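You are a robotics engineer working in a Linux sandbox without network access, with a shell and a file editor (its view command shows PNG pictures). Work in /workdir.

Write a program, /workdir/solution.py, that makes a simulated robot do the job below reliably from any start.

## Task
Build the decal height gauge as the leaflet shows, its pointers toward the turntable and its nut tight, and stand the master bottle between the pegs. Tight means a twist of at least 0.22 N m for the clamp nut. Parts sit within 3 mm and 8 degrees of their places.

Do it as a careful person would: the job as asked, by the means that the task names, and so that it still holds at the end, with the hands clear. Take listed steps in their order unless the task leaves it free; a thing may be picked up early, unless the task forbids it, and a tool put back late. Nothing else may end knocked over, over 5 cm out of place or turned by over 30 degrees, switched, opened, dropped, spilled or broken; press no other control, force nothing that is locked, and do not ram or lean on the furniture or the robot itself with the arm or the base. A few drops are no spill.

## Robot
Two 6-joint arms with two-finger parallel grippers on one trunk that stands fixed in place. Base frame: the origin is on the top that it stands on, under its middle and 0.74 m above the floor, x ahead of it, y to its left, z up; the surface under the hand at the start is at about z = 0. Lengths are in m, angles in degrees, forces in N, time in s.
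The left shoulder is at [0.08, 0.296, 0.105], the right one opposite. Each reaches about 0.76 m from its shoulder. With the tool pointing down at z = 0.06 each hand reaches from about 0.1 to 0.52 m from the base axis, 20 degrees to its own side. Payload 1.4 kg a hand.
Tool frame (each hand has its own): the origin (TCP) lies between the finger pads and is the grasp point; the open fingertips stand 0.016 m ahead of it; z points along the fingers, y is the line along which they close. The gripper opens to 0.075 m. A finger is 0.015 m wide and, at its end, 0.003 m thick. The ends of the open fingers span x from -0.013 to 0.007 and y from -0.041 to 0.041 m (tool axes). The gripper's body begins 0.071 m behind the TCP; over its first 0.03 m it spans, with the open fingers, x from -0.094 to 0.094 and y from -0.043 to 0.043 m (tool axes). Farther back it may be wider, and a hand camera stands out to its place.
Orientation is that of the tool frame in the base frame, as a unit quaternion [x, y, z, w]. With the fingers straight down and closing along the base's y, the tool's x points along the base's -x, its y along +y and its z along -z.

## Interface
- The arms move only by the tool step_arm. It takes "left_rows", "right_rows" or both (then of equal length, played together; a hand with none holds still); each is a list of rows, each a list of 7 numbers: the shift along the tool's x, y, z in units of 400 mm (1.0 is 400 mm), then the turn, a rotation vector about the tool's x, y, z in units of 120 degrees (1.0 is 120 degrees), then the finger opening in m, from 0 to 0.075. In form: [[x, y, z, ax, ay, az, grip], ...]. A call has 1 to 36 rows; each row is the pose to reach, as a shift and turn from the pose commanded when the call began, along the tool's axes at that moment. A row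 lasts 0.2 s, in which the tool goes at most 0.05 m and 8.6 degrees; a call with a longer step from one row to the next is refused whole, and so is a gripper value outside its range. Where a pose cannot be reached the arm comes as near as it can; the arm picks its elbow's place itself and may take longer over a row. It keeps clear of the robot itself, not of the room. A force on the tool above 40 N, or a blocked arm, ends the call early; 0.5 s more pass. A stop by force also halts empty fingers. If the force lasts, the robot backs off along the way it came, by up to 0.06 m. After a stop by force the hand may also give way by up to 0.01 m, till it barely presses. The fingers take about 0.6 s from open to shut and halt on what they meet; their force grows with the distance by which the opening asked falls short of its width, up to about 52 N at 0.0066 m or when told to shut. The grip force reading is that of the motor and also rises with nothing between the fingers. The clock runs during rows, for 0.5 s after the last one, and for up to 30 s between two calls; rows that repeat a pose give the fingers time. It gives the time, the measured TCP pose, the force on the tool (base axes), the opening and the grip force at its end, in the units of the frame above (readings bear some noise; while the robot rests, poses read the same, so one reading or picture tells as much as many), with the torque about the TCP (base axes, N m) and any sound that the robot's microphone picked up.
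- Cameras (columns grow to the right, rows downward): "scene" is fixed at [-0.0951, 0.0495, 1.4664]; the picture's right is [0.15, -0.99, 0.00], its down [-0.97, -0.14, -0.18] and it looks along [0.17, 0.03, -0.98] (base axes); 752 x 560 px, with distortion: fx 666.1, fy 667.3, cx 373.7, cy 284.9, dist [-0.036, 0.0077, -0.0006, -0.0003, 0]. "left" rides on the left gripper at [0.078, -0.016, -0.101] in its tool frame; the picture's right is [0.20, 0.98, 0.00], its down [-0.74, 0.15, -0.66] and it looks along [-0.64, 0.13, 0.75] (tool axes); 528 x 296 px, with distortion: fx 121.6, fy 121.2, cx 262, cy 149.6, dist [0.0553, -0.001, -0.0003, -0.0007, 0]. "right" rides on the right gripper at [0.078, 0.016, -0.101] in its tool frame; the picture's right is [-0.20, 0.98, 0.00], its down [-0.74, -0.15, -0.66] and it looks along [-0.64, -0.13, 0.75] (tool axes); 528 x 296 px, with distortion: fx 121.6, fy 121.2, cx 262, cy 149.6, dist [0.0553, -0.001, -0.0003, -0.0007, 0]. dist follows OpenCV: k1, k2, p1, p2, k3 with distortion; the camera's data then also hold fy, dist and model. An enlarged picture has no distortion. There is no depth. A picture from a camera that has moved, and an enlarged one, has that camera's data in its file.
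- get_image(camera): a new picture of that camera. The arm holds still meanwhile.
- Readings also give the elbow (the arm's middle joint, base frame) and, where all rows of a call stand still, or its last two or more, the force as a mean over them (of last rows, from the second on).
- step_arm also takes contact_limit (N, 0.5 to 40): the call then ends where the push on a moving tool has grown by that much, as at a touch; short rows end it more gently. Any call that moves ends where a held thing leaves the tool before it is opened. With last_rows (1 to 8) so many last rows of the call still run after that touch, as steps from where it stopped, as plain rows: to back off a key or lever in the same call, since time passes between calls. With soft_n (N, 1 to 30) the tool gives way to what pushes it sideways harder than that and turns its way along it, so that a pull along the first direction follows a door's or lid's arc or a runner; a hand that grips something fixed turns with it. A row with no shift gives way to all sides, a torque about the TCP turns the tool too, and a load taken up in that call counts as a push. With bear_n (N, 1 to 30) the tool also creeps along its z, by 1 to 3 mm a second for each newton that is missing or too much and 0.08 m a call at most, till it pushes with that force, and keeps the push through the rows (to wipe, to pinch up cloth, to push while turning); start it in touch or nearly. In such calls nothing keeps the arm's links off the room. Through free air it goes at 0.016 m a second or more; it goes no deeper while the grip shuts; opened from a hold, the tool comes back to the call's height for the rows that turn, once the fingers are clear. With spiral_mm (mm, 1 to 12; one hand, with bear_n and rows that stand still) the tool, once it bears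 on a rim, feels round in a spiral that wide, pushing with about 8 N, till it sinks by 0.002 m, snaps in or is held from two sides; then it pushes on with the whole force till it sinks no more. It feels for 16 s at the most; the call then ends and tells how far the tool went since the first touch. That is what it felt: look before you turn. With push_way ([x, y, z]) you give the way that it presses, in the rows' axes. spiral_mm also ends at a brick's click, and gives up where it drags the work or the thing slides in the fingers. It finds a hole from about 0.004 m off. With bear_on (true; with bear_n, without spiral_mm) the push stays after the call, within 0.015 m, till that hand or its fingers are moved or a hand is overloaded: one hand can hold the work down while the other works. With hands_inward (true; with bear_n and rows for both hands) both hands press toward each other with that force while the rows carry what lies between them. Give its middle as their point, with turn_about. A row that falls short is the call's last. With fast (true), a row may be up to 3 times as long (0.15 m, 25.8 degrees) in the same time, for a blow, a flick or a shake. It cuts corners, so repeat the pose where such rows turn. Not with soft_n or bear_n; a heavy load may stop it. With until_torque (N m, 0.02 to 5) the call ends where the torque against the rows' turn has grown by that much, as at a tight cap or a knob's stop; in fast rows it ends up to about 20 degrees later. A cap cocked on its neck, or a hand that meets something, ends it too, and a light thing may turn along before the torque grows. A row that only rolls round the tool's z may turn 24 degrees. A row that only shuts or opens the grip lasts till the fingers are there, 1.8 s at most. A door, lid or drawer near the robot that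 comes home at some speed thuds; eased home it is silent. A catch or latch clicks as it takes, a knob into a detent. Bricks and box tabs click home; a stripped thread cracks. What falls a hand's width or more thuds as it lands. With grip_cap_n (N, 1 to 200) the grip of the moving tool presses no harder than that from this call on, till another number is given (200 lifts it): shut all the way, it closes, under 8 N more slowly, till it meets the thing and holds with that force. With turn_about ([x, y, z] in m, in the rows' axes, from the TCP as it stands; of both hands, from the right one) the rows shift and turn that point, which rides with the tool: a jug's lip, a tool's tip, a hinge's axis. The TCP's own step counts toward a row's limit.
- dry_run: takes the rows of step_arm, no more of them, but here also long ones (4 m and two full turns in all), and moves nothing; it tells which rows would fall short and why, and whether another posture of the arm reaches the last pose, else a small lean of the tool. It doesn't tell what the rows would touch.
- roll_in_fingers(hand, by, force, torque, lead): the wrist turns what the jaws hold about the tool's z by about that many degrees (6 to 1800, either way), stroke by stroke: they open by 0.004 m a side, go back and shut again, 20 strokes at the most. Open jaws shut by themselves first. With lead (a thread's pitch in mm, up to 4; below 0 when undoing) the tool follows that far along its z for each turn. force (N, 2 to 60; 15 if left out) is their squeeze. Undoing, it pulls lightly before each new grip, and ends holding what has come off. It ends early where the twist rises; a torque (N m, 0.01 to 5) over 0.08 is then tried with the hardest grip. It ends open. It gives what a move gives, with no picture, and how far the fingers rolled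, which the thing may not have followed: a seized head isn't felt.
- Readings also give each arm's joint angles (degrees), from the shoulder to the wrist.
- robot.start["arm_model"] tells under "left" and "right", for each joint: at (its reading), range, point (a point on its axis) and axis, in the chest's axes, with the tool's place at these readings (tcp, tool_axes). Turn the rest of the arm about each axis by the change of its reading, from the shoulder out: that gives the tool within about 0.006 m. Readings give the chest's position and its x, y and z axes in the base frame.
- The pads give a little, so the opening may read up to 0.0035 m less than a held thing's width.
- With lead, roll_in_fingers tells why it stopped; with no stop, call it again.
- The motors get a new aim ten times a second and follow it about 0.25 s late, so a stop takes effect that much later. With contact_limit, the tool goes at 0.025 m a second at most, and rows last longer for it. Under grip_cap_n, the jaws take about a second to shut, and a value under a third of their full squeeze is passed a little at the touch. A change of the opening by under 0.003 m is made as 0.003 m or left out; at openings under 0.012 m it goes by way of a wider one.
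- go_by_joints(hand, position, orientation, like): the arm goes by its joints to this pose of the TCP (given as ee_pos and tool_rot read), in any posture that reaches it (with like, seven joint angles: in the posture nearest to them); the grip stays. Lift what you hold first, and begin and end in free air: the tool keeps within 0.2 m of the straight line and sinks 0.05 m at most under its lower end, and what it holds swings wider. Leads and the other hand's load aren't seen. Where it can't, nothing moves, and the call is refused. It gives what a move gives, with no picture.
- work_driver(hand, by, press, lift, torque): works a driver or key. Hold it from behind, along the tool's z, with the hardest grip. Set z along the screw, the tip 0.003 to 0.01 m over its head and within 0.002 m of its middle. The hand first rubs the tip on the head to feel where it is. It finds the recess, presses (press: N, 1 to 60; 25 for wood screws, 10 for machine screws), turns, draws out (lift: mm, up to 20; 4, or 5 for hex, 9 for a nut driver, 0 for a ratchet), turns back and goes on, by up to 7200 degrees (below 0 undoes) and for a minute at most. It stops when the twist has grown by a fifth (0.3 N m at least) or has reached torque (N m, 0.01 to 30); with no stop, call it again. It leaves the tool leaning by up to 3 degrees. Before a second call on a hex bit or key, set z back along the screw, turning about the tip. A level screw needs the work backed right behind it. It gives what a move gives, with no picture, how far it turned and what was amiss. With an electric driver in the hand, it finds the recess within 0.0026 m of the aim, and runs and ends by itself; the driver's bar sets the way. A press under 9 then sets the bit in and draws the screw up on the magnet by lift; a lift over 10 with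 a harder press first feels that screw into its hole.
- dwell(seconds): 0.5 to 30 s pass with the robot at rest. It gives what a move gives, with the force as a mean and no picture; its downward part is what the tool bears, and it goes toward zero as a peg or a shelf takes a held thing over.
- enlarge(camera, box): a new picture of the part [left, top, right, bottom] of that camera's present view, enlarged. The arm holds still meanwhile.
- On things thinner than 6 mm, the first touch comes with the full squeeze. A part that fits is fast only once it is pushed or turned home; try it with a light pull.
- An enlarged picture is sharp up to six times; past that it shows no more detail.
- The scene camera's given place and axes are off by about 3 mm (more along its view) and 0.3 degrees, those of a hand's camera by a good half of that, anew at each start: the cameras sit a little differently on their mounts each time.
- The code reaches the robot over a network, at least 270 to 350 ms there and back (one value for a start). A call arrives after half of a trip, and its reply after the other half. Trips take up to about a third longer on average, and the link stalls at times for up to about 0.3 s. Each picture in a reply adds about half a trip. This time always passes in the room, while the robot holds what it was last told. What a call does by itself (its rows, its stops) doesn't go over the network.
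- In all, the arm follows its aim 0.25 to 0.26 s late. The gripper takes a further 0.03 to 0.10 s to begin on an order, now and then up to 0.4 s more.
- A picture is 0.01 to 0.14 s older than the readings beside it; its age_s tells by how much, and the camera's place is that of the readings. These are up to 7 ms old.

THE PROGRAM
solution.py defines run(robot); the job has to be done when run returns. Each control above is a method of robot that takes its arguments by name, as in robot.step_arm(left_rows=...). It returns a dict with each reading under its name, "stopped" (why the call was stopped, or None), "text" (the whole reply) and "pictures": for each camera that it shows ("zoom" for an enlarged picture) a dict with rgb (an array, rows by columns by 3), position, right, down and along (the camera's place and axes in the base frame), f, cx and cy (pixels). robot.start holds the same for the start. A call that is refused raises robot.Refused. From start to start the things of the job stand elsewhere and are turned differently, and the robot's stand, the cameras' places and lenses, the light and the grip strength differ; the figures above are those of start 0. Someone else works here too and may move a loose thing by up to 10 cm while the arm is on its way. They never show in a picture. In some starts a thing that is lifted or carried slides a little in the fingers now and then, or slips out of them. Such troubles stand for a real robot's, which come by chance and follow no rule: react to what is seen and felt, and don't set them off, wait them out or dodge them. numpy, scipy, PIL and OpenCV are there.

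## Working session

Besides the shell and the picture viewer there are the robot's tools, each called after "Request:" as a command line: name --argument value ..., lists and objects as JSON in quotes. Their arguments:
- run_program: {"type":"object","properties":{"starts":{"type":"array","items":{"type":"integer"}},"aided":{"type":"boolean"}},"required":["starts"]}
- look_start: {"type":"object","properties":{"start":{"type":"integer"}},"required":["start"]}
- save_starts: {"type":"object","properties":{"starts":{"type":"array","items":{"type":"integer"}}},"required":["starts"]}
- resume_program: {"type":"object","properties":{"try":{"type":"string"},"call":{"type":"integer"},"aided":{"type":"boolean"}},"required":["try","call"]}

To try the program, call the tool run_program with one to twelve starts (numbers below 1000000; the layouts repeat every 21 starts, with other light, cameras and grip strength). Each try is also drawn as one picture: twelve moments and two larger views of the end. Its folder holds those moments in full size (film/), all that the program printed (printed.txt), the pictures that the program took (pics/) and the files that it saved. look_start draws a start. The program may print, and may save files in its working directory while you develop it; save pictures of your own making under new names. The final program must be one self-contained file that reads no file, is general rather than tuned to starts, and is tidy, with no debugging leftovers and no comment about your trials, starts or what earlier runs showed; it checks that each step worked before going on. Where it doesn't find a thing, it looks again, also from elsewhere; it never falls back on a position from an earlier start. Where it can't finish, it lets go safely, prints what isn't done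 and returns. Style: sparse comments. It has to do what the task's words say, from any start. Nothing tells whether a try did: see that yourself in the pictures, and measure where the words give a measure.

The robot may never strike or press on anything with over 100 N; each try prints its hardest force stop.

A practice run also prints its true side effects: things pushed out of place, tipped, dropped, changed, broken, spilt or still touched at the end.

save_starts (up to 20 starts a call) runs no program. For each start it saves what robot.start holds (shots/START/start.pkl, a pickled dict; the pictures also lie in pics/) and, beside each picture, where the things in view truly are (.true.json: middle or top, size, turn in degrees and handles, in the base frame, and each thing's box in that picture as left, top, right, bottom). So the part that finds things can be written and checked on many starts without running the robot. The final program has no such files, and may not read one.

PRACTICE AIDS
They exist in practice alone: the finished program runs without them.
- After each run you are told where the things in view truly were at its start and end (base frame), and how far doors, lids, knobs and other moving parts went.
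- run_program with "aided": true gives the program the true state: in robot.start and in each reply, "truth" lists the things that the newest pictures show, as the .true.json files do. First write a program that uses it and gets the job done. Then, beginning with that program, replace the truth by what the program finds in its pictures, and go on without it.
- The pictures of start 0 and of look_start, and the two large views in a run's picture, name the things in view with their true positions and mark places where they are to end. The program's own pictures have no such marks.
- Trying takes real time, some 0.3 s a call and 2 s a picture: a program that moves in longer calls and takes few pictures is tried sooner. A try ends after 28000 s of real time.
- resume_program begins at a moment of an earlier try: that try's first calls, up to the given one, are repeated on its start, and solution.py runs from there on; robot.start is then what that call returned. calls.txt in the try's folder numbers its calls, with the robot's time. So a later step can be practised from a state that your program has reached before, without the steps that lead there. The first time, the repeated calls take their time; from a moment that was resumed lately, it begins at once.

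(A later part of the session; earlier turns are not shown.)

```bash
cd /workdir; cat src/i_job.py src/h_plan.py
```

```text
from h_plan import *
# ---
LARGEST_FIRST = ['plate', 'leaflet', 'bottle', 'rack', 'holder', *STACK[1::2], *STACK[::2], 'bush', 'cross', 'nut',
                 'bearing', 'washer', 'column', *PEGS]


class Explorer(Sight):
    """Moves the arms about to see things."""

    def __init__(self, robot):
        super().__init__(robot, Arm)
        self.arms[0].other, self.arms[1].other = self.arms[::-1]

    def missing(self):
        return [self.things[name] for name in LARGEST_FIRST if not self.things[name].known]

    def doubtful(self):
        return [thing for thing in self.known() if thing.witness is not None]

    def room(self, arm):
        """An arm's room; whatever has not been found for sure may stand anywhere."""
        unsure = self.missing() + self.doubtful()
        return Room(self, arm, max((thing.kind.height for thing in unsure if thing.name != 'holder'), default=0))

    def travel(self, arm, angles, grip=None):
        gap = arm.gap if grip is None else max(arm.gap, grip)
        corners = self.room(arm).path(arm.angles, angles, gap) if arm.leeway(angles) > -DEG else None
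        if corners is None:
            raise Trouble(f'no free way for the {arm.hand} arm')
        legs = [np.linspace(a, b, 25) for a, b in zip(corners, corners[1:])]
        if not arm.follow(legs, grip):
            way = np.vstack(legs)
            off = norm(way - arm.angles)
            if off.min() < 25 * DEG and (arm.holds or not arm.load):
                arm.follow([np.vstack([arm.angles, way[off.argmin()::-1]])])
            raise Trouble(f'the {arm.hand} arm was stopped on its way')
        if not arm.sure:
            arm.take_aim()

    def raise_hand(self, arm, height):
        """Takes a hand straight up, leaning it only as far as its wrist needs to."""
        T, side, lean, path = links(arm.aim)[5], turns(2, arm.aim[0])[:, 1], 0.0, [arm.aim]
        for z in np.linspace(T[2, 3], max(T[2, 3], height - arm.origin[2, 3]), 11)[1:]:
            while lean < 1.5:
                q = solve_joints(pose(rot(-lean * side) @ T[:3, :3], (*T[:2, 3], z)))
                if q[3] < max(84 * DEG, arm.aim[3] + 1e-3):
                    path.append(q)
                    break
                lean += 0.5 * DEG
        arm.play(paced(np.array(path), 0.7))
        arm.take_aim()

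    def bench_cells(self):
        cells = apply(self.plate.pose, ground(BENCH.mean(0), (BENCH[1] - BENCH[0]) / 2 - 0.015, 0.03, 0.015).reshape(-1, 3))
        reach = np.array([norm(cells - arm.origin[:3, 3]) for arm in self.arms]).min(0)
        cells = cells[(reach < 0.75) & (reach > 0.11) & (norm(cells) > 0.06)]
        for thing in self.known():
            if thing.name in ('leaflet', 'bottle'):
                cells = cells[clearance(cells, thing.pose, thing.kind.solids) > 0.005]
        return cells

    def in_sight(self, view, points):
        X = apply(inv(view.camera.pose), points)
        seen = view.shows(X) & (norm(X) < 1.7 * MM * view.f * (1 if view.camera is self.scene else 0.9))
        screens = self.screens(view)
        screens.radii = screens.radii + 0.012
        seen[seen] = ~screens.hide(X[seen])
        return seen

    def viewpoint(self, room, points, hand_worth, busy=None):
        """Free postures that leave most of the points open to the scene camera, or show them to the hand's."""
        arm, eye = room.arm, self.scene.pose[:3, 3]
        tries = self.dice.uniform(*np.array([(-110, -28, -45, 15, -35, -100), (110, 30, 30, 82, 35, 100)]) * DEG, (1000, 6))
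        if not hand_worth:
            tries[:, 4:] = 0
        tries = tries[room.gaps(tries, OPEN, None, True) > 0.028]
        if busy is not None and len(tries):
            apart = np.minimum(room.apart(arm.root.pose @ links(tries), busy), 0.08)
            tries = tries[apart > apart.max() - 0.008]
        tries = tries[:120]
        frames = arm.root.pose @ links(tries)
        X, big = points - eye, arm.radii > 0.018
        fixed = Screens([(thing.kind.shape, shift(*-eye) @ thing.pose) for thing in self.known() if thing.kind.height > 0.1],
                        room.balls[:, :3] - eye, room.balls[:, 3])
        clear, worth = ~fixed.hide(X), []
        for F, balls, angles in zip(frames, arm.balls(frames), tries):
            gain = 1.0 * (clear & ~Screens.crossed(X, balls[big] - eye, arm.radii[big] + 0.02).any(1))
            Y = apply(inv(F[5] @ arm.camera.local), points)
            behind_hand = (np.abs(Y[:, 0]) < 0.7 * Y[:, 2]) & (Y[:, 1] > 0)
            shown = (np.abs(Y[:, :2]) < Y[:, 2:] * [1.4, 0.85]).all(1) & (norm(Y) < 0.5) & ~behind_hand
            crowding = max(0.0, 0.3 - F[5, 1, 3] * arm.side) + max(0.0, 0.25 - norm(F[5, :3, 3] - self.plate.middle))
            worth.append(np.maximum(gain, hand_worth * shown).mean() - 0.02 * abs(angles[0]) - crowding * (not hand_worth))
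        return tries[np.argsort(worth)[::-1][:4]]

    def go_to_any(self, arm, postures):
        for angles in postures:
            try:
                self.travel(arm, angles)
                return True
            except Trouble:
                continue
        return False

    def inspect(self, camera, lying):
        view = self.panorama(camera)
        self.track_all(view)
        if camera.bench is None:
            self.learn_bench(view)
        for thing in map(self.things.get, LARGEST_FIRST if camera.bench is not None else ()):
            like_paper = thing.kind.colour in ('white', 'steel', 'mirror') and not self.things['leaflet'].known
            if not thing.known and not like_paper and (self.plate.known or thing is self.plate):
                if 0 < self.find(view, thing, lying) < (0.65 if stands(thing.pose) else 0.75) and thing.name in ORDER:
                    thing.witness = camera.pose[:3, 3]
        return view

    def get_ready(self):
        """Finds the plate, and with it the bench, while the hands come up to where nothing stands."""
        self.inspect(self.scene, 0)
        for arm in self.arms:
            if not self.plate.known:
                self.inspect(arm.camera, 0)
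            self.raise_hand(arm, 0.31)
        self.inspect(self.scene, 0)
        for swing, roll in itertools.product((0, 35, -35), (100, 0, -100)):
            for arm in self.arms:
                if not self.plate.known:
                    posture = np.array([swing * arm.side, -22, -10, 80, 0, roll * arm.side]) * DEG
                    arm.follow([np.linspace(arm.angles, posture, 20)], contact_limit=12)
                    self.inspect(arm.camera, 0)
            if not self.plate.known:
                self.inspect(self.scene, 0)
        if not self.plate.known:
            raise Defeat('the base plate is nowhere to be seen')

    def calibrate(self):
        """Shows the known things to each hand's camera, as the arms stand some degrees off their readings."""
        for turn in range(2):
            for arm in self.arms:
                points = [thing.middle for thing in self.known()] + list(apply(self.plate.pose, self.plate.kind.shape.skin[::16]))
                self.go_to_any(arm, self.viewpoint(self.room(arm), np.array(points), 10.0))
                self.inspect(arm.camera, 0)
                self.park(arm)

    def survey(self, wanted):
        """Looks from ever new places until the wanted things are found and all doubtful ones were seen from two."""
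        cells = self.bench_cells()
        unseen = np.ones(len(cells), bool)
        for turn in range(8):
            found = all(thing.known for thing in wanted)
            if found and (turn > 3 or not self.doubtful()):
                break
            if unseen.mean() < 0.02:
                unseen[:] = True
            for thing in self.missing() if turn == 4 else ():
                thing.refuted = []
            points = np.array([thing.middle for thing in self.doubtful()]) if found else cells[unseen]
            for thing in wanted if turn in (2, 3) else ():
                if not thing.known and thing.trace is not None:
                    points = cells[np.argsort(norm(cells - thing.trace))[:len(cells) * (turn - 1) // 12]]
            for arm in self.arms:
                self.go_to_any(arm, self.viewpoint(self.room(arm), points, 2.0 if found or turn > 1 else 0.5))
            for camera in (self.scene, *(arm.camera for arm in self.arms)):
                if self.missing() or self.doubtful():
                    view = self.inspect(camera, 0.62 if turn < 1 else 0.52)
                    unseen &= ~self.in_sight(view, cells) | (turn > 1 and camera is self.scene)
        for thing in self.doubtful():
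            thing.witness = None

    def park(self, arm, postures=()):
        """Takes an arm out of the scene camera's way and out of that of the other arm in these postures."""
        room, other = self.room(arm), arm.other
        busy = np.vstack([np.column_stack(other.hull(other.root.pose @ links(angles)))
                          for angles in (other.angles, *postures) if np.isfinite(angles).all()])
        clear = min(room.gaps(arm.angles[None], OPEN, None, True)[0], room.apart(arm.frames[None], busy)[0] - 0.02) > 0.02
        if arm.parked and clear:
            return
        points = [thing.middle + [0, 0, 0.03] for thing in self.known() if thing.name in ORDER and not thing.placed]
        points += list(apply(self.plate.pose, [(x, 0, z) for x in (-0.07, 0.04) for z in (0.04, 0.1, 0.16, 0.22)]))
        arm.parked = self.go_to_any(arm, self.viewpoint(room, np.array(points), 0, busy))
        if len(postures) and not (arm.parked or clear):
            raise Trouble(f'the {arm.hand} arm cannot get out of the way')

    def glance(self, camera, point, radius):
        """A picture of all within the radius of a point."""
        X = apply(inv(camera.pose), point)
        zoom = camera.size[1] / camera.focal[1] / 2 * max(X[2], 0) ** 2 / norm(X) / radius
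        return self.photo(camera, camera.box(point, np.clip(zoom, 1.25, 6)))

    def look(self, arm, focus, point, radius):
        view = self.glance(arm.camera, point, radius)
        if not arm.load:
            self.track_fingers(view, arm)
        return self.track_all(view, focus)

    def look_for(self, thing, near):
        """Searches about a place for a thing that is not where it was."""
        thing.known, thing.trace = False, np.array([*near[:2], 0.02])
        for camera in (self.scene, *(arm.camera for arm in self.arms)):
            X = apply(inv(camera.pose), thing.trace)
            if camera is self.scene or norm(X) < min(0.45, 1.6 * X[2]):
                view = self.glance(camera, thing.trace, 0.13 + thing.kind.shape.radius)
                self.track_all(view)
                if camera.bench is None:
                    self.learn_bench(view)
                if camera.bench is not None and self.find(view, thing, 0.6, near[:2], 0.14):
                    return

    def catch_up(self):
        """Finds the things again that the last pictures have missed; tells whether any had moved."""
        missed = [(thing, thing.middle) for thing in self.known() if thing.misses]
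        for thing, place in missed:
            self.look_for(thing, place)
        return any(not thing.known or norm(thing.middle - place) > 0.008 for thing, place in missed)
from g_room import *
# ---
# Choosing how to take a part. A stance gives the tool in the part's frame, how far short of its station it must let
# go, how far it rises from there, and the slant at which it comes to a part that the closing jaws will turn.

Stance = namedtuple('Stance', 'cost tool short rise slant opening angles', defaults=[None] * 5)
Move = namedtuple('Move', 'cost arm grip pick place station')
Pull = namedtuple('Pull', 'cost arm tool way angles')
NO_MOVE = Move(math.inf, *[None] * 5)
TILTS = np.array([-132, -126, -110, -90, -70, -57, -43, -32, -24, -12, 0, 10, 20, 28, 35, 42, 45, 47, 51, 54, 57, 61, 66, 78, 90, 102, 114, 122]) * DEG
SPARE = 0.005  # Between an open finger and its part.
FINGER_END = (FINGER_RINGS[:, :2].reshape(-1, 3) + [0.6, 0, 1]) * MM - PAD
FINGERTIP = np.array([0, 0, 0.0158])


def cheapest(moves):
    return min(moves, key=lambda move: move.cost, default=NO_MOVE)


def stands(T):
    return T[2, 2] > 0.9


def copies(kind, T, tool):
    """The turns about its axis that leave a part alike; of a lying round one, those that keep the jaws level."""
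    if kind.folds or abs(T[2, 2]) > 0.9:
        return spin(np.arange(kind.folds or 24) * 2 * math.pi / (kind.folds or 24))
    return spin(math.atan2(T[2, 1], T[2, 0]) - math.atan2(tool[1, 1], tool[0, 1]) + np.array([1, -1]) * math.pi / 2)


def grasps(kind, T):
    """Poses of the tool in the frame of a part that rests as at T, but for the part's symmetry; by grip and tilt."""
    found, up = {}, T[2, :3]
    for hold in kind.grips:
        for tilt in TILTS:
            height = max(hold.z, kind.floor + 2 * MM - (FINGER_END @ aimed(0, tilt)[2, :3]).min())
            if height > kind.height + 4.5 * MM:
                if stands(T):
                    continue
                height = hold.z
            tool = spin(hold.heading) @ shift(hold.ahead, 0, height) @ aimed(0, tilt) @ shift(*-PAD)
            if not stands(T):
                tools = [tool for tool in copies(kind, T, tool) @ tool if abs((T @ tool)[2, 1]) < 0.1]
                if not tools:
                    continue
                tool = min(tools, key=lambda tool: (T @ tool)[2, 2])
                sunk = T[2, 3] + (kind.shape.a @ up).min() + 2 * MM - apply(T @ tool, FINGER_END + PAD)[:, 2].min()
                tool = shift(*up * max(sunk, 0)) @ tool
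            found[hold, tilt] = tool
    return found


def slants(kind, rest, T, width):
    """Turns of the tool: about its fingers for a slim round part that stands, else about the upright."""
    if kind.folds or not stands(rest):
        return [T[2, :3] * angle * DEG for angle in (-28, -14, 14, 28)]
    return [EZ * angle * DEG for angle in (-33, -20, 20, 33) if width * abs(angle) < 0.55 and T[2, 0] < -0.7]


def stances(room, kind, stations, tools, slanted=False):
    """For each station, and each grasp that works there, the best way to hold the tool."""
    arm, rows, best = room.arm, [], [{} for _ in stations]
    for n, station in enumerate(stations):
        rest = station.at(0)
        top, middle = apply(rest, kind.shape.a)[:, 2].max(), apply(rest, kind.shape.middle)
        for (hold, tilt), base in tools.items():
            for tool in copies(kind, rest, base) @ base:
                T, short = rest @ tool, 0.0
                if abs(T[2, 1]) > 0.1 or T[2, 2] > 0.1:
                    continue
                if station.threaded and T[2, 2] < -0.45:
                    palm = apply(tool, (0, 0, -0.059))
                    headroom = palm[2] + (palm[:2] @ tool[:2, 2] + 0.004 * abs(T[2, 0])) / T[2, 2] - 0.008
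                    short = max(0.0, station.depth - headroom)
                rise = max(station.depth + 0.02, top + 0.012 - T[2, 3] - ((FINGER_END + PAD) @ T[2, :3]).min())
                lever = norm((T[:3, :3] @ PAD + T[:3, 3] - middle)[:2])
                cost = short / 0.03 + 1.2 * (T[2, 0] + 0.15) ** 2 + 1.5 * hold.awkward + 400 * lever ** 2
                cost += 0.4 * kind.weight * (1 - T[2, 2] ** 2)
                for turn in [0 * EZ] + (slants(kind, rest, T, hold.width) if slanted else []):
                    slant = shift(*PAD) @ pose(rot(turn)) @ shift(*-PAD) if turn.any() else np.eye(4)
                    opening = hold.width + 2 * SPARE + 0.022 * norm(turn)
                    rows.append((n, (hold, tilt), T @ slant, Stance(cost + 7 * norm(turn), tool, short, rise, slant, opening)))
    if not rows:
        return best
    heights = np.array([np.linspace(row[3].short, row[3].rise, 3) for row in rows])
    angles = arm.solve(shift(z=heights) @ np.array([row[2] for row in rows])[:, None])
    ok = np.flatnonzero((arm.leeway(angles).min(1) > 2.5 * DEG) & (np.abs(angles[:, :, 4]) < 70 * DEG).all(1))
    for part in np.array_split(ok, len(ok) // 100 + 1) if len(ok) else ():
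        postures = angles[part].reshape(-1, 6)
        gaps = room.gaps(postures, np.repeat([rows[i][3].opening for i in part], 3)).reshape(-1, 3).min(1)
        costs = room.unease(postures).reshape(-1, 3).max(1) + 0.7 * np.maximum(0, 2 - gaps / MM)
        for i, cost in zip(part[gaps > 0.6 * MM], costs[gaps > 0.6 * MM]):
            n, key, T, stance = rows[i]
            stance = stance._replace(cost=stance.cost + cost, angles=angles[i, 0])
            best[n][key] = cheapest([stance, best[n].get(key, stance)])
    return best


def best_move(arm, picks, places, station):
    return cheapest(Move(picks[key].cost + places[key].cost, arm, key[0], picks[key], places[key], station) for key in places)


def free_stations(sight, room, thing, rest, aside=False):
    """Free places on the bench for a part, in several turns: where both arms reach, or out of their ways."""
    kind, dice = thing.kind, np.random.default_rng(2)
    points = ground((0.25, 0), (0.4, 0.8), 0.03, 0.03).reshape(-1, 3)
    points = points[sight.on_bench(points, 0.06)]
    roots = np.array([arm.origin[:3, 3] for arm in sight.arms])
    reach = norm((points[:, None] - roots)[..., :2])
    rank = reach.max(1) + dice.uniform(0, 0.15, len(points))
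    if aside:
        goals = [other.middle for other in sight.known() if other is sight.plate or other.name in ORDER and other is not thing]
        ways = np.vstack([np.linspace(root, goal, 15) for root in roots for goal in goals if norm(goal - root) < 0.76])
        rank = -np.minimum(norm((points[:, None] - ways)[..., :2]).min(1), 0.2) + dice.uniform(0, 0.03, len(points))
    handy = (reach.min(1) > 0.2) & (reach.min(1) < 0.55) & (norm(points[:, :2]) > 0.14)
    points = points[handy][np.argsort(rank[handy])]
    stations, centred = [], shift(*-apply(rest, kind.shape.middle) * [1, 1, 0]) @ rest
    folds = kind.folds if stands(rest) else 1
    yaws = np.arange(0, 360 / folds, 30) * DEG if folds else [0.0]
    for yaw in yaws:
        T = shift(points[:, 0], points[:, 1]) @ spin(yaw) @ centred
        outline = apply(T, kind.shape.skin[::8]) * [1, 1, 0] + [0, 0, 0.006]
        free = (room.to_things(outline, 0.0, 1.0) > 0.02) & sight.on_bench(outline, 0.03).all(1)
        stations += [Station(U) for U in T[free][:max(5, 24 // len(yaws))]]
    return stations


class Planner:
    """Plans for one part, as if certain others were out of the way."""

    def __init__(self, sight, thing, source, without=()):
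        self.sight, self.thing, self.source = sight, thing, source
        self.tools = grasps(thing.kind, source.at(0))
        self.rooms = [Room(sight, arm, alone=True, without=without) for arm in sight.arms]
        self.rooms_after = [Room(sight, arm, alone=True, without=(thing, *without)) for arm in sight.arms]

    def picks(self, slanted):
        found = [stances(room, self.thing.kind, [self.source], self.tools, slanted)[0] for room in self.rooms]
        return [{key: stance for key, stance in picks.items() if not stance.short} for picks in found]

    def moves(self, picks, stations, tools):
        """For each station the best move that starts with one of each arm's picks."""
        places = [stances(room, self.thing.kind, stations, {key: tools[key] for key in pick})
                  for room, pick in zip(self.rooms_after, picks)]
        return [cheapest(best_move(arm, pick, place[n], station) for arm, pick, place in zip(self.sight.arms, picks, places))
                for n, station in enumerate(stations)]

    def move_toward(self, target, slanted):
        """A move to the target, or to a free place from which the part can get there."""
        kind, picks = self.thing.kind, self.picks(slanted)
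        best = self.moves(picks, [target], self.tools)[0]
        for rest in kind.rests[:1 if stands(self.source.at(0)) else 2]:
            if best.cost > 8 and any(picks):
                stations, tools = free_stations(self.sight, self.rooms_after[0], self.thing, rest), grasps(kind, rest)
                ends = [stances(room, kind, [target], tools)[0] for room in self.rooms_after]
                for first, second in zip(self.moves(picks, stations, self.tools), self.moves(ends, stations, tools)):
                    best = cheapest([best, first._replace(cost=first.cost + second.cost + 2)])
        return best

    def move_aside(self):
        stations = free_stations(self.sight, self.rooms_after[0], self.thing, np.eye(4), True)
        moves = self.moves(self.picks(False), stations, self.tools)
        return cheapest(move._replace(cost=move.cost + 0.1 * n) for n, move in enumerate(moves))

    def cramp(self, room, outlines):
        """How hard a part with each of these outlines is to get at: far out, or close to things or to the robot."""
        reach = np.min([norm((outlines.mean(1) - arm.origin[:3, 3])[:, :2]) for arm in self.sight.arms], 0)
        free = np.minimum(room.to_things(outlines, 0.0, 1.0), clearance(outlines, np.eye(4), FEET).min(1) - 0.04)
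        return 40 * np.maximum(reach - 0.42, 0) + 70 * np.maximum(0.03 - free, 0)

    def pulls(self, room):
        """Ways to shift a part with the shut fingertips: in its hole if it is flat, else from behind it."""
        arm, kind, rest = room.arm, self.thing.kind, self.source.at(0)
        outline, out = apply(rest, kind.shape.skin[::4]) + [0, 0, 0.004], rest[:2, 3] - arm.origin[:2, 3]
        bearing, flat = math.atan2(out[1], out[0]), stands(rest) and kind.height < 1.3 * kind.grips[0].width
        tilt, heading, roll = np.reshape(np.meshgrid((10, 25, 35, 42, 48, 53, 57), (0, -15, 15, -30, 30, -70, 70), (-90, 0, 90)), (3, -1))
        tools = aimed(bearing + heading * DEG, tilt * DEG) @ spin(roll * DEG) @ shift(*-FINGERTIP)
        fingers = apply(tools, np.vstack([FINGER_POINTS, FINGER_POINTS * [1, -1, 1]]))
        ways = np.vstack([turns(2, bearing + np.arange(16) * math.pi / 8)[..., 0] * length for length in (0.1, 0.065, 0.03)])
        gains, found = self.cramp(room, outline[None]) - self.cramp(room, outline + ways[:, None]), []
        need = min(room.to_things(outline[None], 0.0, 1.0)[0] - MM, 2 * MM)
        for gain, way in zip(np.sort(gains)[::-1], ways[np.argsort(gains)[::-1]]):
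            steps = np.vstack([0.025 * EZ, np.linspace(0 * way, way, 5), way + 0.025 * EZ])
            swept = outline + steps[2:6, None]
            if len(found) > 5 or room.to_things(swept, 0.0, 1.0).min() < need or not self.sight.on_bench(swept, 0.01).all():
                continue
            spots, ahead = apply(rest, (0, 0, kind.height - 4 * MM)), way / norm(way)
            if not flat:
                spots = np.append(apply(rest, kind.shape.middle)[:2], apply(rest, kind.shape.a)[:, 2].min() + 7 * MM)
                front = np.where(fingers[..., 2] + spots[2] < outline[:, 2].max(), fingers @ ahead, 0).max(1)
                spots = spots - np.outer(front + ((spots - outline) @ ahead).max() + 4 * MM, ahead)
            T = pose(p=spots) @ tools
            angles = arm.solve(pose(p=steps) @ T[:, None])
            fit = np.flatnonzero(arm.leeway(angles).min(1) > 2.5 * DEG)
            if len(fit):
                fit = fit[room.gaps(angles[fit].reshape(-1, 6), 0.0, None, True).reshape(-1, 7).min(1) > 1.5 * MM]
            if len(fit):
                costs = room.unease(angles[fit].reshape(-1, 6)).reshape(-1, 7).max(1) + tilt[fit] / 20
                k, cost = fit[costs.argmin()], costs.min() + 12 - gain + 15 * (gain < 1) + 4 * (not flat)
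                found.append(Pull(cost, arm, shift(*-rest[:3, 3]) @ T[k], way, angles[k, 1]))
        return found

    def plan(self, target):
        """The next step that brings the part nearer to its target."""
        best = self.move_toward(target, False)
        if best.cost > 10 and not self.source.depth:
            best = cheapest([best, self.move_toward(target, True)])
        if best.cost > 14 and not self.source.depth:
            best = cheapest([best, *(pull for room in self.rooms_after for pull in self.pulls(room))])
        return best
```

```bash
cd /workdir; cat src/e_sight.py src/f_arm.py
```

```text
from d_model import *
# ---
STACK = [f'{colour} {part}' for colour in SPACERS for part in ('spacer', 'pointer')]
PEGS = [f'peg {k + 1}' for k in range(4)]
ORDER = ['bush', 'bearing', 'cross', *PEGS, 'column', *STACK, 'washer', 'nut', 'bottle']
FIXTURES = ['plate', 'leaflet', 'rack', 'holder']
STORES = {'rack': KINDS['peg'], 'holder': KINDS['column']}
SEEN = 0.42
BENCH = np.array([(-0.6, -0.44), (0.61, 0.37)])  # Its top, seen from the plate that is screwed to it.


Sighting = namedtuple('Sighting', 'score pose fit')


class Sight:
    """Finds things in pictures and keeps track of them."""

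    def __init__(self, robot, make_arm):
        self.robot, self.belief, self.dice = robot, Belief(), np.random.default_rng(0)
        self.arms = [make_arm(self.belief, hand, robot) for hand in SIDE]
        self.scene = Camera(self.belief, 'scene', None, robot.start['pictures']['scene'], np.eye(4),
                            spread((3, 3, 6), 0.3))
        self.things = {name: Thing(self.belief, name, name.rstrip(' 1234')) for name in FIXTURES + ORDER}
        self.plate = self.things['plate']

    def known(self):
        return [thing for thing in self.things.values() if thing.known]

    def screens(self, view, but=None, posed=None):
        shapes = [(thing.kind.shape, thing.pose) for thing in self.known() if thing is not but and not thing.misses]
        balls = [POST]
        for arm in self.arms:
            own = arm.camera is view.camera
            shapes += [pair for pair in arm.finger_poses() if pair[0] is not but or not own] + [(PALM, arm.pose)] * own
            balls.append(np.c_[arm.balls(arm.frames), arm.radii - 0.017 * own][(arm.ball_links < 5) | (not own)])
        balls, eye = np.concatenate(balls), inv(view.camera.pose)
        return Screens([(shape, eye @ T) for shape, T in shapes], apply(eye, balls[:, :3]), balls[:, 3])

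    def photo(self, camera, box):
        picture = self.robot.enlarge(camera=camera.name, box=[float(edge) for edge in box])['pictures']['zoom']
        return View(camera, picture['rgb'], picture['f'], (picture['cx'], picture['cy']))

    def panorama(self, camera):
        tile = camera.size / 2.6
        corners = [(camera.size - tile) * [i, j] / 2 for j in range(3) for i in range(3)]
        return stitch([self.photo(camera, [*corner, *corner + tile]) for corner in corners])

    def expect(self, view, shape, T, S):
        """How the corrections move a shape in the view, and the covariance of what a fit of it will find."""
        eye, S_eye = view.camera.locate()
        A, T = screw(inv(T)) @ (S - S_eye), inv(eye) @ T
        ray = apply(T, shape.middle)
        pixel = norm(ray) / view.f
        flaw = (0.25 * pixel + 0.18 * MM) / shape.radius
        noise = np.diag(np.square(spread(0.08 + 0.15 * pixel / MM, 0.05 + 1.3 * flaw / DEG)))
        noise[:3, :3] += np.outer(*[ray @ T[:3, :3] * (flaw + 0.0005)] * 2)
        about = screw(pose(p=shape.middle))
        return A, A @ self.belief.P @ A.T + about @ noise @ about.T

    @staticmethod
    def measure(view, shape, T, C, screens):
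        T = inv(view.camera.pose) @ T
        sway = 3 * math.sqrt(np.trace(C[:3, :3])) + 3 * shape.radius * math.sqrt(np.trace(C[3:, 3:]))
        return fit(view.part(apply(T, shape.middle), 1.3 * shape.radius + sway), shape, T, C, screens)

    def track(self, view, thing, nudged=False):
        """Corrects the belief by what the view shows of a thing. True if seen, False if it should be and is not."""
        shape, (T, S) = thing.kind.shape, thing.locate()
        X = apply(inv(view.camera.pose) @ T, shape.skin)
        if not view.shows(X).any() or shape.radius * view.f / norm(X.mean(0)) < 9:
            return None
        screens, (A, C) = self.screens(view, thing), self.expect(view, shape, T, S)
        found = self.measure(view, shape, T, C, screens)
        if nudged and found:
            wide = C + (A[:, thing.part] * np.square(thing.play)) @ A[:, thing.part].T
            other = self.measure(view, shape, T, wide, screens)
            if other and other.score > max(found.score - 0.01, SEEN) and evidence(other, wide) > evidence(other, C) + 2:
                thing.loosen(thing.play)
                found, C = other, wide
        view.cache[thing.name] = found
        if found is None or (found.share < 0.25 and found.count < 50):
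            return None
        if found.score < SEEN:
            return False if found.share > 0.7 and found.score < 0.3 else None
        if thing.name == 'leaflet':
            C = C + np.diag(np.square(spread(3, 1)))
        self.belief.update(A, C, found)
        thing.misses = 0
        return True

    def track_fingers(self, view, arm):
        for shape, T in arm.finger_poses():
            A, C = self.expect(view, shape, T, arm.fingers.locate()[1])
            C += np.diag(np.square(spread((0.3, 0.5, 0.3), 0.4)))
            found = self.measure(view, shape, T, C, self.screens(view, shape))
            view.cache[shape] = found
            if found and found.score > 0.3:
                self.belief.update(A, C, found)

    def register(self, view, arm):
        """Corrects an arm whose camera is degrees off, too far for single things to be tracked."""
        view, (eye, S) = view.shrunk(view.f / 240), view.camera.locate()
        things = [thing for thing in self.known() if not thing.misses and thing is not arm.load]
        poses = inv(eye) @ np.array([thing.pose for thing in things])
        patches = Patches(view, [(Outline(view, thing.kind.shape, T, self.screens(view, thing)), T)
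                                 for thing, T in zip(things, poses)])
        if len(patches.X) < 3:
            return
        A = screw(inv(eye)) @ (self.plate.locate()[1] - S)
        C = A @ self.belief.P @ A.T
        wide = C + (A[:, arm.zeros] * np.square(arm.ZEROS)) @ A[:, arm.zeros].T
        (motion, score), (other, wide_score) = patches.best(C, self.dice), patches.best(wide, self.dice)
        gains = np.bincount(patches.owners, patches.scores(other) - patches.scores(motion), len(things))
        gains = np.minimum(gains, [99 if thing.name in ('plate', 'rack', 'holder') else 2.5 for thing in things])
        if min(wide_score - score, gains.sum()) > 6:
            self.belief.loosen(arm.zeros, arm.ZEROS)
            motion, C = other, wide
        if np.trace(C[3:, 3:]) > DEG ** 2:
            self.belief.update(A, C, Fit(motion, patches.information, patches.information @ motion, 1, 1, 1))

    def track_all(self, view, focus=()):
        """Tracks all that the view shows; tells for each thing in focus whether it was seen."""
        if view.camera.parent and view.f < 2.9 * view.camera.focal[0] and self.plate.known:
            self.register(view, view.camera.parent)
        for thing in sorted(self.known(), key=lambda thing: (thing is not self.plate, -thing.kind.shape.radius)):
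            seen = None if thing in focus or thing.misses else self.track(view, thing)
            ray = thing.middle - view.camera.pose[:3, 3]
            if seen is False and thing.witness is not None:
                thing.refuted.append(thing.middle)
                thing.known = False
            elif seen is False and thing.name in ORDER and thing.parent is None:
                thing.misses = int(view.camera is self.scene or norm(ray) < 0.2)
            elif seen and thing.witness is not None and norm(np.cross(thing.middle - thing.witness, ray)) > 0.1 * norm(ray):
                thing.witness = None
        return [self.track(view, thing, True) for thing in focus]

    def on_bench(self, points, border=0.0):
        if not self.plate.known:
            return np.ones(points.shape[:-1], bool)
        xy = apply(inv(self.plate.pose), points)[..., :2]
        return ((xy > BENCH[0] + border) & (xy < BENCH[1] - border)).all(-1)

    def learn_bench(self, view):
        """Takes the commonest colour of the top ahead of the robot as the camera's colour of the bench."""
        points = ground((0.28, 0), (0.26, 0.5), 0.015, 0).reshape(-1, 3)
        X = apply(inv(view.camera.pose), points[self.on_bench(points, 0.03)])
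        X = X[view.shows(X)]
        X = X[~self.screens(view).hide(X)] if len(X) else X
        if len(X) > 150:
            logs = view.logs_at(X[None])[0]
            tints = logs[:, ::2] - logs[:, 1:2]
            alike = norm(tints[::8, None] - tints) < 0.03
            greenish = (tints[::8] < 0.02).all(1) & (logs[::8, 1] > np.percentile(logs[:, 1], 90) - 0.7)
            view.camera.bench = np.median(logs[alike[(alike.sum(1) * greenish).argmax()]], 0)

    def floor_under(self, thing, rest, point):
        """The height at which a thing rests that stands or lies there; the rack has holes for the pegs."""
        for name, height in (('rack', 3 * MM if thing.name in PEGS and rest[2, 2] > 0.9 else 14 * MM), ('plate', 12 * MM)):
            under = self.things[name]
            if under.known and clearance(point * [1, 1, 0] + [0, 0, MM], under.pose, under.kind.solids) < 0:
                return height
        return 0.0

    def crowded(self, thing, T):
        """Whether the thing would stand within another one."""
        shape = thing.kind.shape
        points = apply(T, shape.middle + 0.8 * (shape.skin - shape.middle))
        return any((clearance(points, other.pose, other.kind.solids) < -MM).mean() > 0.12 for other in self.known()
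                   if other is not thing and not other.misses and STORES.get(other.name) is not thing.kind)

    def seeds(self, view, thing, height, screens, near, reach):
        """Places at that height where a patch of the thing's colour shows."""
        size = thing.kind.spot_size
        points = ground(near, (reach + size,) * 2, size / 5, height)
        X = apply(inv(view.camera.pose), points)
        image = likeness(view.logs_at(X) - view.camera.bench, thing.kind.colour) * view.shows(X)
        image = cv2.GaussianBlur(image, (0, 0), 2.8)
        beside = [cv2.warpAffine(image, np.c_[np.eye(2), 11 * turns(2, k * math.pi / 4)[:2, 0]], image.shape[::-1],
                                 borderMode=cv2.BORDER_REPLICATE) for k in range(8)]
        patches = image - np.sort(beside, 0)[-3]
        peaks = (patches > 0.1) & (patches >= cv2.dilate(patches, np.ones((9, 9))))
        points, X, patches = points[peaks], X[peaks], patches[peaks]
        free = self.on_bench(points, -0.01 - 0.2 * height) & (size * view.f > 7 * norm(X))
        free[free] = ~screens.hide(X[free])
        for other in self.known():
            if other is not thing and other.name in ORDER and not other.misses:
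                free &= clearance(points, other.pose, other.kind.solids) > 0
        return points[free][np.argsort(-patches[free])]

    def guesses(self, view, thing, rest, screens, near, reach):
        kind, eye = thing.kind, view.camera.pose
        middle = apply(rest, kind.spot if rest[2, 2] > 0.9 else kind.shape.middle)
        folds = kind.folds if abs(rest[2, 2]) > 0.9 else 1
        corners = apply(rest, kind.shape.a) - middle
        span = norm(corners[:, :2]).max()
        for point in self.seeds(view, thing, middle[2], screens, near, reach)[:12 if folds == 1 else 32]:
            X, slack = apply(inv(eye), point), max(0.6 * kind.spot_size, min(0.6 * span, 0.05))
            part = view.part(X, 1.1 * norm(corners).max() + slack, 400)
            scale = part.f / norm(X)
            count = math.ceil(min(span * scale * 1.2, 90) / folds) if folds else 1
            tries = []
            for yaw in np.arange(count) / count * 2 * math.pi / max(folds, 1):
                stand = spin(yaw) @ shift(*-middle) @ rest
                score, moved_by = slide_fit(part, kind, inv(eye) @ shift(*point) @ stand, int(slack * scale + 4))
                tries.append((score, yaw, tuple(moved_by), stand))
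            for score, yaw, moved_by, stand in sorted(tries, reverse=True)[:3]:
                ray = eye[:3, :3] @ part.rays(part.pixels(X) + moved_by)
                height = middle[2] + self.floor_under(thing, rest, point)
                yield score, shift(*eye[:3, 3] + ray * (height - eye[2, 3]) / ray[2]) @ stand

    def judge(self, view, thing, T, screens, stuck=False):
        """How well a thing at about that pose explains the view, that pose, and its fit."""
        shape, (eye, S) = thing.kind.shape, view.camera.locate()
        middle, skew = apply(T, shape.middle), math.sqrt(np.trace(S[3:] @ self.belief.P @ S[3:].T) / 3)
        C = np.diag(np.square(spread((1, 1, 2), 5) if stuck else spread((3, 3, 0.1), (skew / DEG, skew / DEG, 5))))
        C[:3, :3] += np.outer(*[skew * (middle - eye[:3, 3])] * 2)
        about = screw(inv(T) @ shift(*middle))
        part = view.part(apply(inv(eye), middle), 1.3 * shape.radius + 0.012, 500)
        found = fit(part, shape, inv(eye) @ T, about @ C @ about.T, screens)
        if found is None or found.share < 0.4 or sum(norm(middle - place) < 0.015 for place in thing.refuted) > 1:
            return Sighting(0.0, T, found)
        fitted = T @ twist(found.motion)
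        skin = facing(shape, inv(eye) @ fitted)
        skin = skin[view.shows(skin) & ~screens.hide(skin)]
        if len(skin) < 8 or (self.crowded(thing, fitted) and not stuck) or not self.on_bench(middle, -0.01):
            return Sighting(0.0, T, found)
        colour = likeness(view.logs_at(skin[None]) - view.camera.bench, thing.kind.colour).mean()
        return Sighting(found.score * min(1.0, 0.4 + colour) * min(1.0, 0.45 + 0.65 * found.share) * (colour > 0.25), T, found)

    def search(self, view, thing, rests, near=(0.2, 0), reach=0.85):
        screens = self.screens(view, thing)
        guesses = [guess for rest in rests for guess in self.guesses(view, thing, rest, screens, near, reach)]
        judged = [self.judge(view, thing, T, screens) for score, T in sorted(guesses, key=lambda pair: -pair[0])[:12]]
        return max(judged, key=lambda sighting: sighting.score, default=Sighting(0.0, None, None))

    def settle(self, thing, T, mm):
        """Takes a thing as resting loose at that pose, to within so many millimetres."""
        tilt = 0.15 if abs(T[2, 2]) > 0.99 else 1.0
        yaw = mm / 2 if thing.kind.folds or abs(T[2, 2]) < 0.9 else 0
        thing.attach(None, T, spread((mm, mm, 0.3 + tilt / 2), (tilt, tilt, yaw)), apply(T, thing.kind.shape.middle))
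        thing.known, thing.placed, thing.misses, thing.witness = True, False, 0, None
        thing.play = spread((4, 4, 1), (0, 0, 6 * bool(yaw)))

    def find(self, view, thing, lying, near=(0.2, 0), reach=0.85):
        """Searches a view for a thing and takes it in; tells how clearly it shows."""
        best = self.search(view, thing, thing.kind.rests[:1], near, reach)
        if lying and best.score < 0.6 and thing.kind.rests[1:]:
            other = self.search(view, thing, thing.kind.rests[1:], near, reach)
            best = other if other.score > max(best.score + 0.08, lying) else best
        if thing is self.plate and best.score:
            other = self.judge(view, thing, best.pose @ spin(math.pi), self.screens(view, thing))
            worse, best = sorted([best, other], key=lambda sighting: sighting.score)
            if best.score < worse.score + 0.06:
                return 0.0
        if best.score < 0.48:
            return 0.0
        self.settle(thing, best.pose, 30)
        self.belief.update(*self.expect(view, thing.kind.shape, *thing.locate()), best.fit)
        for other in self.known() if thing.name in FIXTURES else ():
            if other.name in ORDER and other.parent is None and clearance(other.middle, thing.pose, thing.kind.solids) < 0.01:
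                other.known = False
        return best.score


def ground(near, reach, cell, height):
    return np.stack(np.meshgrid(*[c + np.arange(-r, r, cell) for c, r in zip(near, reach)], [height]), -1)[:, :, 0]
from e_sight import *
# ---
OPEN = 0.075
PAD = np.array([-0.002, 0, 0.008])  # Where the pads hold a part, in the tool's frame.
# The robot keeps clear of itself by rough shapes: balls under a forearm and about a hand, and boxes for a hand.
KEEL = np.array([(80, 0, 20, 55), (160, 0, 40, 52)]) * MM
FIST = np.array([(-40, 0, -60, 75), (0, 0, -20, 55)]) * MM
MITTEN = np.array([box(-8, -1, -43, 43, -100, 4), box(-85, 1, -56, 56, -74, -55), box(63, 90, -27, -10, -113, -107)]) * MM
MOUNTS = np.array([(77, side * 300 + y, 44, 31) for side in (1, -1) for y in range(-87, 88, 29)]) * MM
FEET = np.array([box(-10, 95, y - 88, y + 88, 0, 57) for y in (300, -300)] + [drum(54, 0, 46), drum(44, 0, 104)]) * ([MM] * 6 + [1])


def between(A, B, shares):
    turn = rotvec(B[:3, :3] @ A[:3, :3].T)
    return np.array([pose(rot(turn * s) @ A[:3, :3], A[:3, 3] + (B[:3, 3] - A[:3, 3]) * s) for s in shares])


def effort(path):
    """For each step of a joint path, the share of a row that it takes."""
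    T = links(path)[:, 5]
    turn = np.arccos(np.clip(((T[1:, :3, :3] * T[:-1, :3, :3]).sum((1, 2)) - 1) / 2, -1, 1))
    return np.max([norm(np.diff(T[:, :3, 3], axis=0)) / 0.04, turn / (7 * DEG),
                   np.abs(np.diff(path, axis=0)).max(1) / (8 * DEG)], 0)


def paced(path, pace=1.0):
    """Rows along a joint path that start and stop gently."""
    done = np.concatenate([[0], np.cumsum(effort(path) + 1e-9)]) / pace
    count = math.ceil(done[-1] + 1.8)
    speed = np.minimum(np.minimum(np.arange(1, count + 1), np.arange(count, 0, -1)) / 2.8, 1)
    return np.stack([np.interp(np.cumsum(speed) / speed.sum() * done[-1], done, joint) for joint in path.T], 1)


class Arm(ArmModel):
    """Moves an arm. Its joints stick, so fine moves shake their aims by about as much as they lag."""
    SHAKE = np.array([1, 1, -1, 1, -1, 1])
    STIFFNESS = np.array([80, 80, 65, 10, 10, 10])

    def __init__(self, belief, hand, robot):
        super().__init__(belief, hand, robot.start)
        self.robot, self.other, self.reply = robot, None, robot.start
        self.aim, self.droop, self.sure = self.q.copy(), np.array([0, 0.2, 0.2, 0, 0, 0]) * DEG, False
        self.grip, self.load, self.span = OPEN, None, 0.0
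        self.parked, self.exit, self.shunned = False, None, []

    @property
    def angles(self):
        return self.q + self.offsets(self.q, self.lean)

    def slack(self, q):
        """How far the joints lag behind their aims; they stick the harder the more they carry."""
        return ([0.3, 0.35, 0.3, 0.7, 0.7, 0.75] + np.abs(self.loads(q)) * [0, 0.12, 0.13, 0.15, 0.15, 0]) * DEG

    def give(self, q):
        """How far the joints yield to each newton that the fingers carry."""
        frames = links(q)
        return -jacobian(frames, apply(frames[5], PAD))[2] / self.STIFFNESS

    @property
    def resting(self):
        """The readings at which the present aim would leave the arm if nothing held it back."""
        return self.aim + self.droop + self.payload * self.give(self.q)

    @property
    def goal(self):
        return self.resting + self.offsets(self.resting, 0)

    @property
    def aimed_pose(self):
        return self.root.pose @ links(self.goal)[5]

    @property
    def holds(self):
        """Whether the jaws stand at the width that they should have met."""
        leeway = max(2.5 * MM, self.span / 8)
        return -min(leeway + 2 * MM, self.span / 2) < self.gap - self.span < leeway

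    def hull(self, frames):
        """Balls that the other arm keeps clear of, from the mount to the hand: centres and radii."""
        big = self.radii > 0.015
        centres = np.concatenate([self.balls(frames)[..., big, :], apply(frames[..., 2, :, :], KEEL[:, :3]),
                                  apply(frames[..., 5, :, :], FIST[:, :3])], -2)
        return centres, np.concatenate([self.radii[big], KEEL[:, 3], FIST[:, 3]])

    def solve(self, T):
        return solve_joints(inv(self.root.pose) @ T)

    def leeway(self, angles):
        """How far the nearest joint is from its end; below zero where out of reach."""
        q = angles - self.belief.x[self.zeros]
        return np.nan_to_num(np.minimum(q - self.low, self.high - q).min(-1), nan=-1)

    def aims_for(self, path):
        return path - self.droop - [self.offsets(q, 0) + self.payload * self.give(q) for q in path - self.belief.x[self.zeros]]

    def hear(self, reply):
        for arm in self, self.other:
            arm.take_reading(reply)
            arm.reply, arm.lean = reply, np.clip((arm.resting - arm.q) / arm.slack(arm.q), -1, 1)

    def play(self, aims, grip=None, **options):
        """Runs through joint aims, a row each; False if the robot cut that short."""
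        if norm(np.clip(self.aim, self.low, self.high) - self.aim) > DEG:
            self.take_aim()
        aims, self.parked = np.clip(aims, self.low, self.high), False
        self.grip = self.grip if grip is None else float(np.clip(grip, 0, OPEN))
        steps = np.ceil(effort(np.vstack([self.aim, aims])) / 1.2 + 1e-6).astype(int)
        aims = np.vstack([np.linspace(b, a, n, endpoint=False)[::-1] for a, b, n in zip([self.aim, *aims], aims, steps)])
        for part in np.array_split(aims, math.ceil(len(aims) / 36)):
            rows = [[*(T[:3, 3] / 0.4).tolist(), *(rotvec(T[:3, :3]) / (120 * DEG)).tolist(), self.grip]
                    for T in inv(links(self.aim)[5]) @ links(part)[:, 5]]
            self.aim = part[-1]
            self.hear(self.robot.step_arm(**{self.hand + '_rows': rows}, **options))
            if self.reply['stopped'] or 'out of reach' in self.reply['text']:
                for arm in self, self.other:
                    arm.aim, arm.sure = arm.q.copy(), False
                return False
        return True

    def take_aim(self):
        """In free air: tells the robot the aim outright, as rows only add to the aim that it has."""
        q, s = np.clip(self.aim, self.low + DEG, self.high - DEG), self.side
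        T = self.origin @ links(q)[5]
        like = np.array([-s * q[0], q[1], 0, q[2] + 90 * DEG, q[3], s * q[4] + 90 * DEG, -s * q[5]]) / DEG
        try:
            reply = self.robot.go_by_joints(hand=self.hand, position=T[:3, 3].tolist(), like=like.tolist(),
                                            orientation=Rotation.from_matrix(T[:3, :3]).as_quat().tolist())
        except self.robot.Refused:
            return
        self.aim, self.sure = q, True
        self.hear(reply)

    def leading(self, path):
        """Aims for the steps of a path, each joint's as far ahead as that joint lags."""
        steps = np.diff(path, axis=0)
        ways = np.clip(steps / (norm(steps)[:, None] + 1e-9) / 0.06, -1, 1)
        return self.aims_for(path[1:]) + 0.8 * ways * [self.slack(q) for q in path[1:]]

    def follow(self, legs, grip=None, pace=1.0, **options):
        path = np.vstack([legs[0][0], *(paced(leg, pace) for leg in legs)])
        aims = self.leading(path)
        return self.play(np.vstack([aims, aims[-1], self.aims_for(path[-1:])]), grip, **options)

    def line(self, T, count):
        """Joint angles along the straight way of the tool from its aim to a pose."""
        path = self.solve(between(self.aimed_pose, T, np.arange(count + 1) / count))
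        if self.leeway(path[1:]).min() < -1.5 * DEG:
            raise Trouble(f'the {self.hand} hand cannot reach that far')
        return path

    def slide(self, path, calm=8, least=0.55):
        """Follows a path a row a step with shaking aims, then lets the shaking die away."""
        aims = self.aims_for(path)
        size = np.concatenate([np.full(len(aims), 1.2), np.linspace(1.5, least, calm)])
        signs = np.where(np.arange(len(size))[::-1] // 2 % 2, -1, 1)
        aims = np.vstack([aims, np.repeat(aims[-1:], calm + 1, 0)])
        return self.play(aims + np.append(size * signs, 0)[:, None] * self.slack(self.q) * self.SHAKE)

    def glide(self, T, speed=0.035, free=True, fine=False):
        """Takes the tool straight to a pose; in free air it learns how far the joints rest off their aims."""
        here = self.aimed_pose
        rows = max(norm(T[:3, 3] - here[:3, 3]) / (0.2 * speed), norm(rotvec(T[:3, :3] @ here[:3, :3].T)) / (4 * DEG))
        done = self.slide(self.line(T, math.ceil(rows + 0.01))[1:], *((30, 0.25) if fine else (14 if free else 10, 0.55)))
        if done and free:
            if self.load:
                give, doubt = self.give(self.q), 0.05 + 0.3 * self.load.kind.weight
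                self.payload += give @ (self.q - self.resting) / (give @ give + (0.2 * DEG / doubt) ** 2)
            if (np.abs(self.q - self.resting) < 1.3 * self.slack(self.q)).all():
                self.droop += 0.3 * (self.q - self.resting)
        return done

    def sweep(self, path, grip=None, **options):
        """Sets the grip, then follows a path a row a step."""
        return self.play(np.vstack([self.aim, self.leading(path)]), grip, **options)

    def set_grip(self, width, **options):
        return self.play([self.aim] * 2, width, **options)
```

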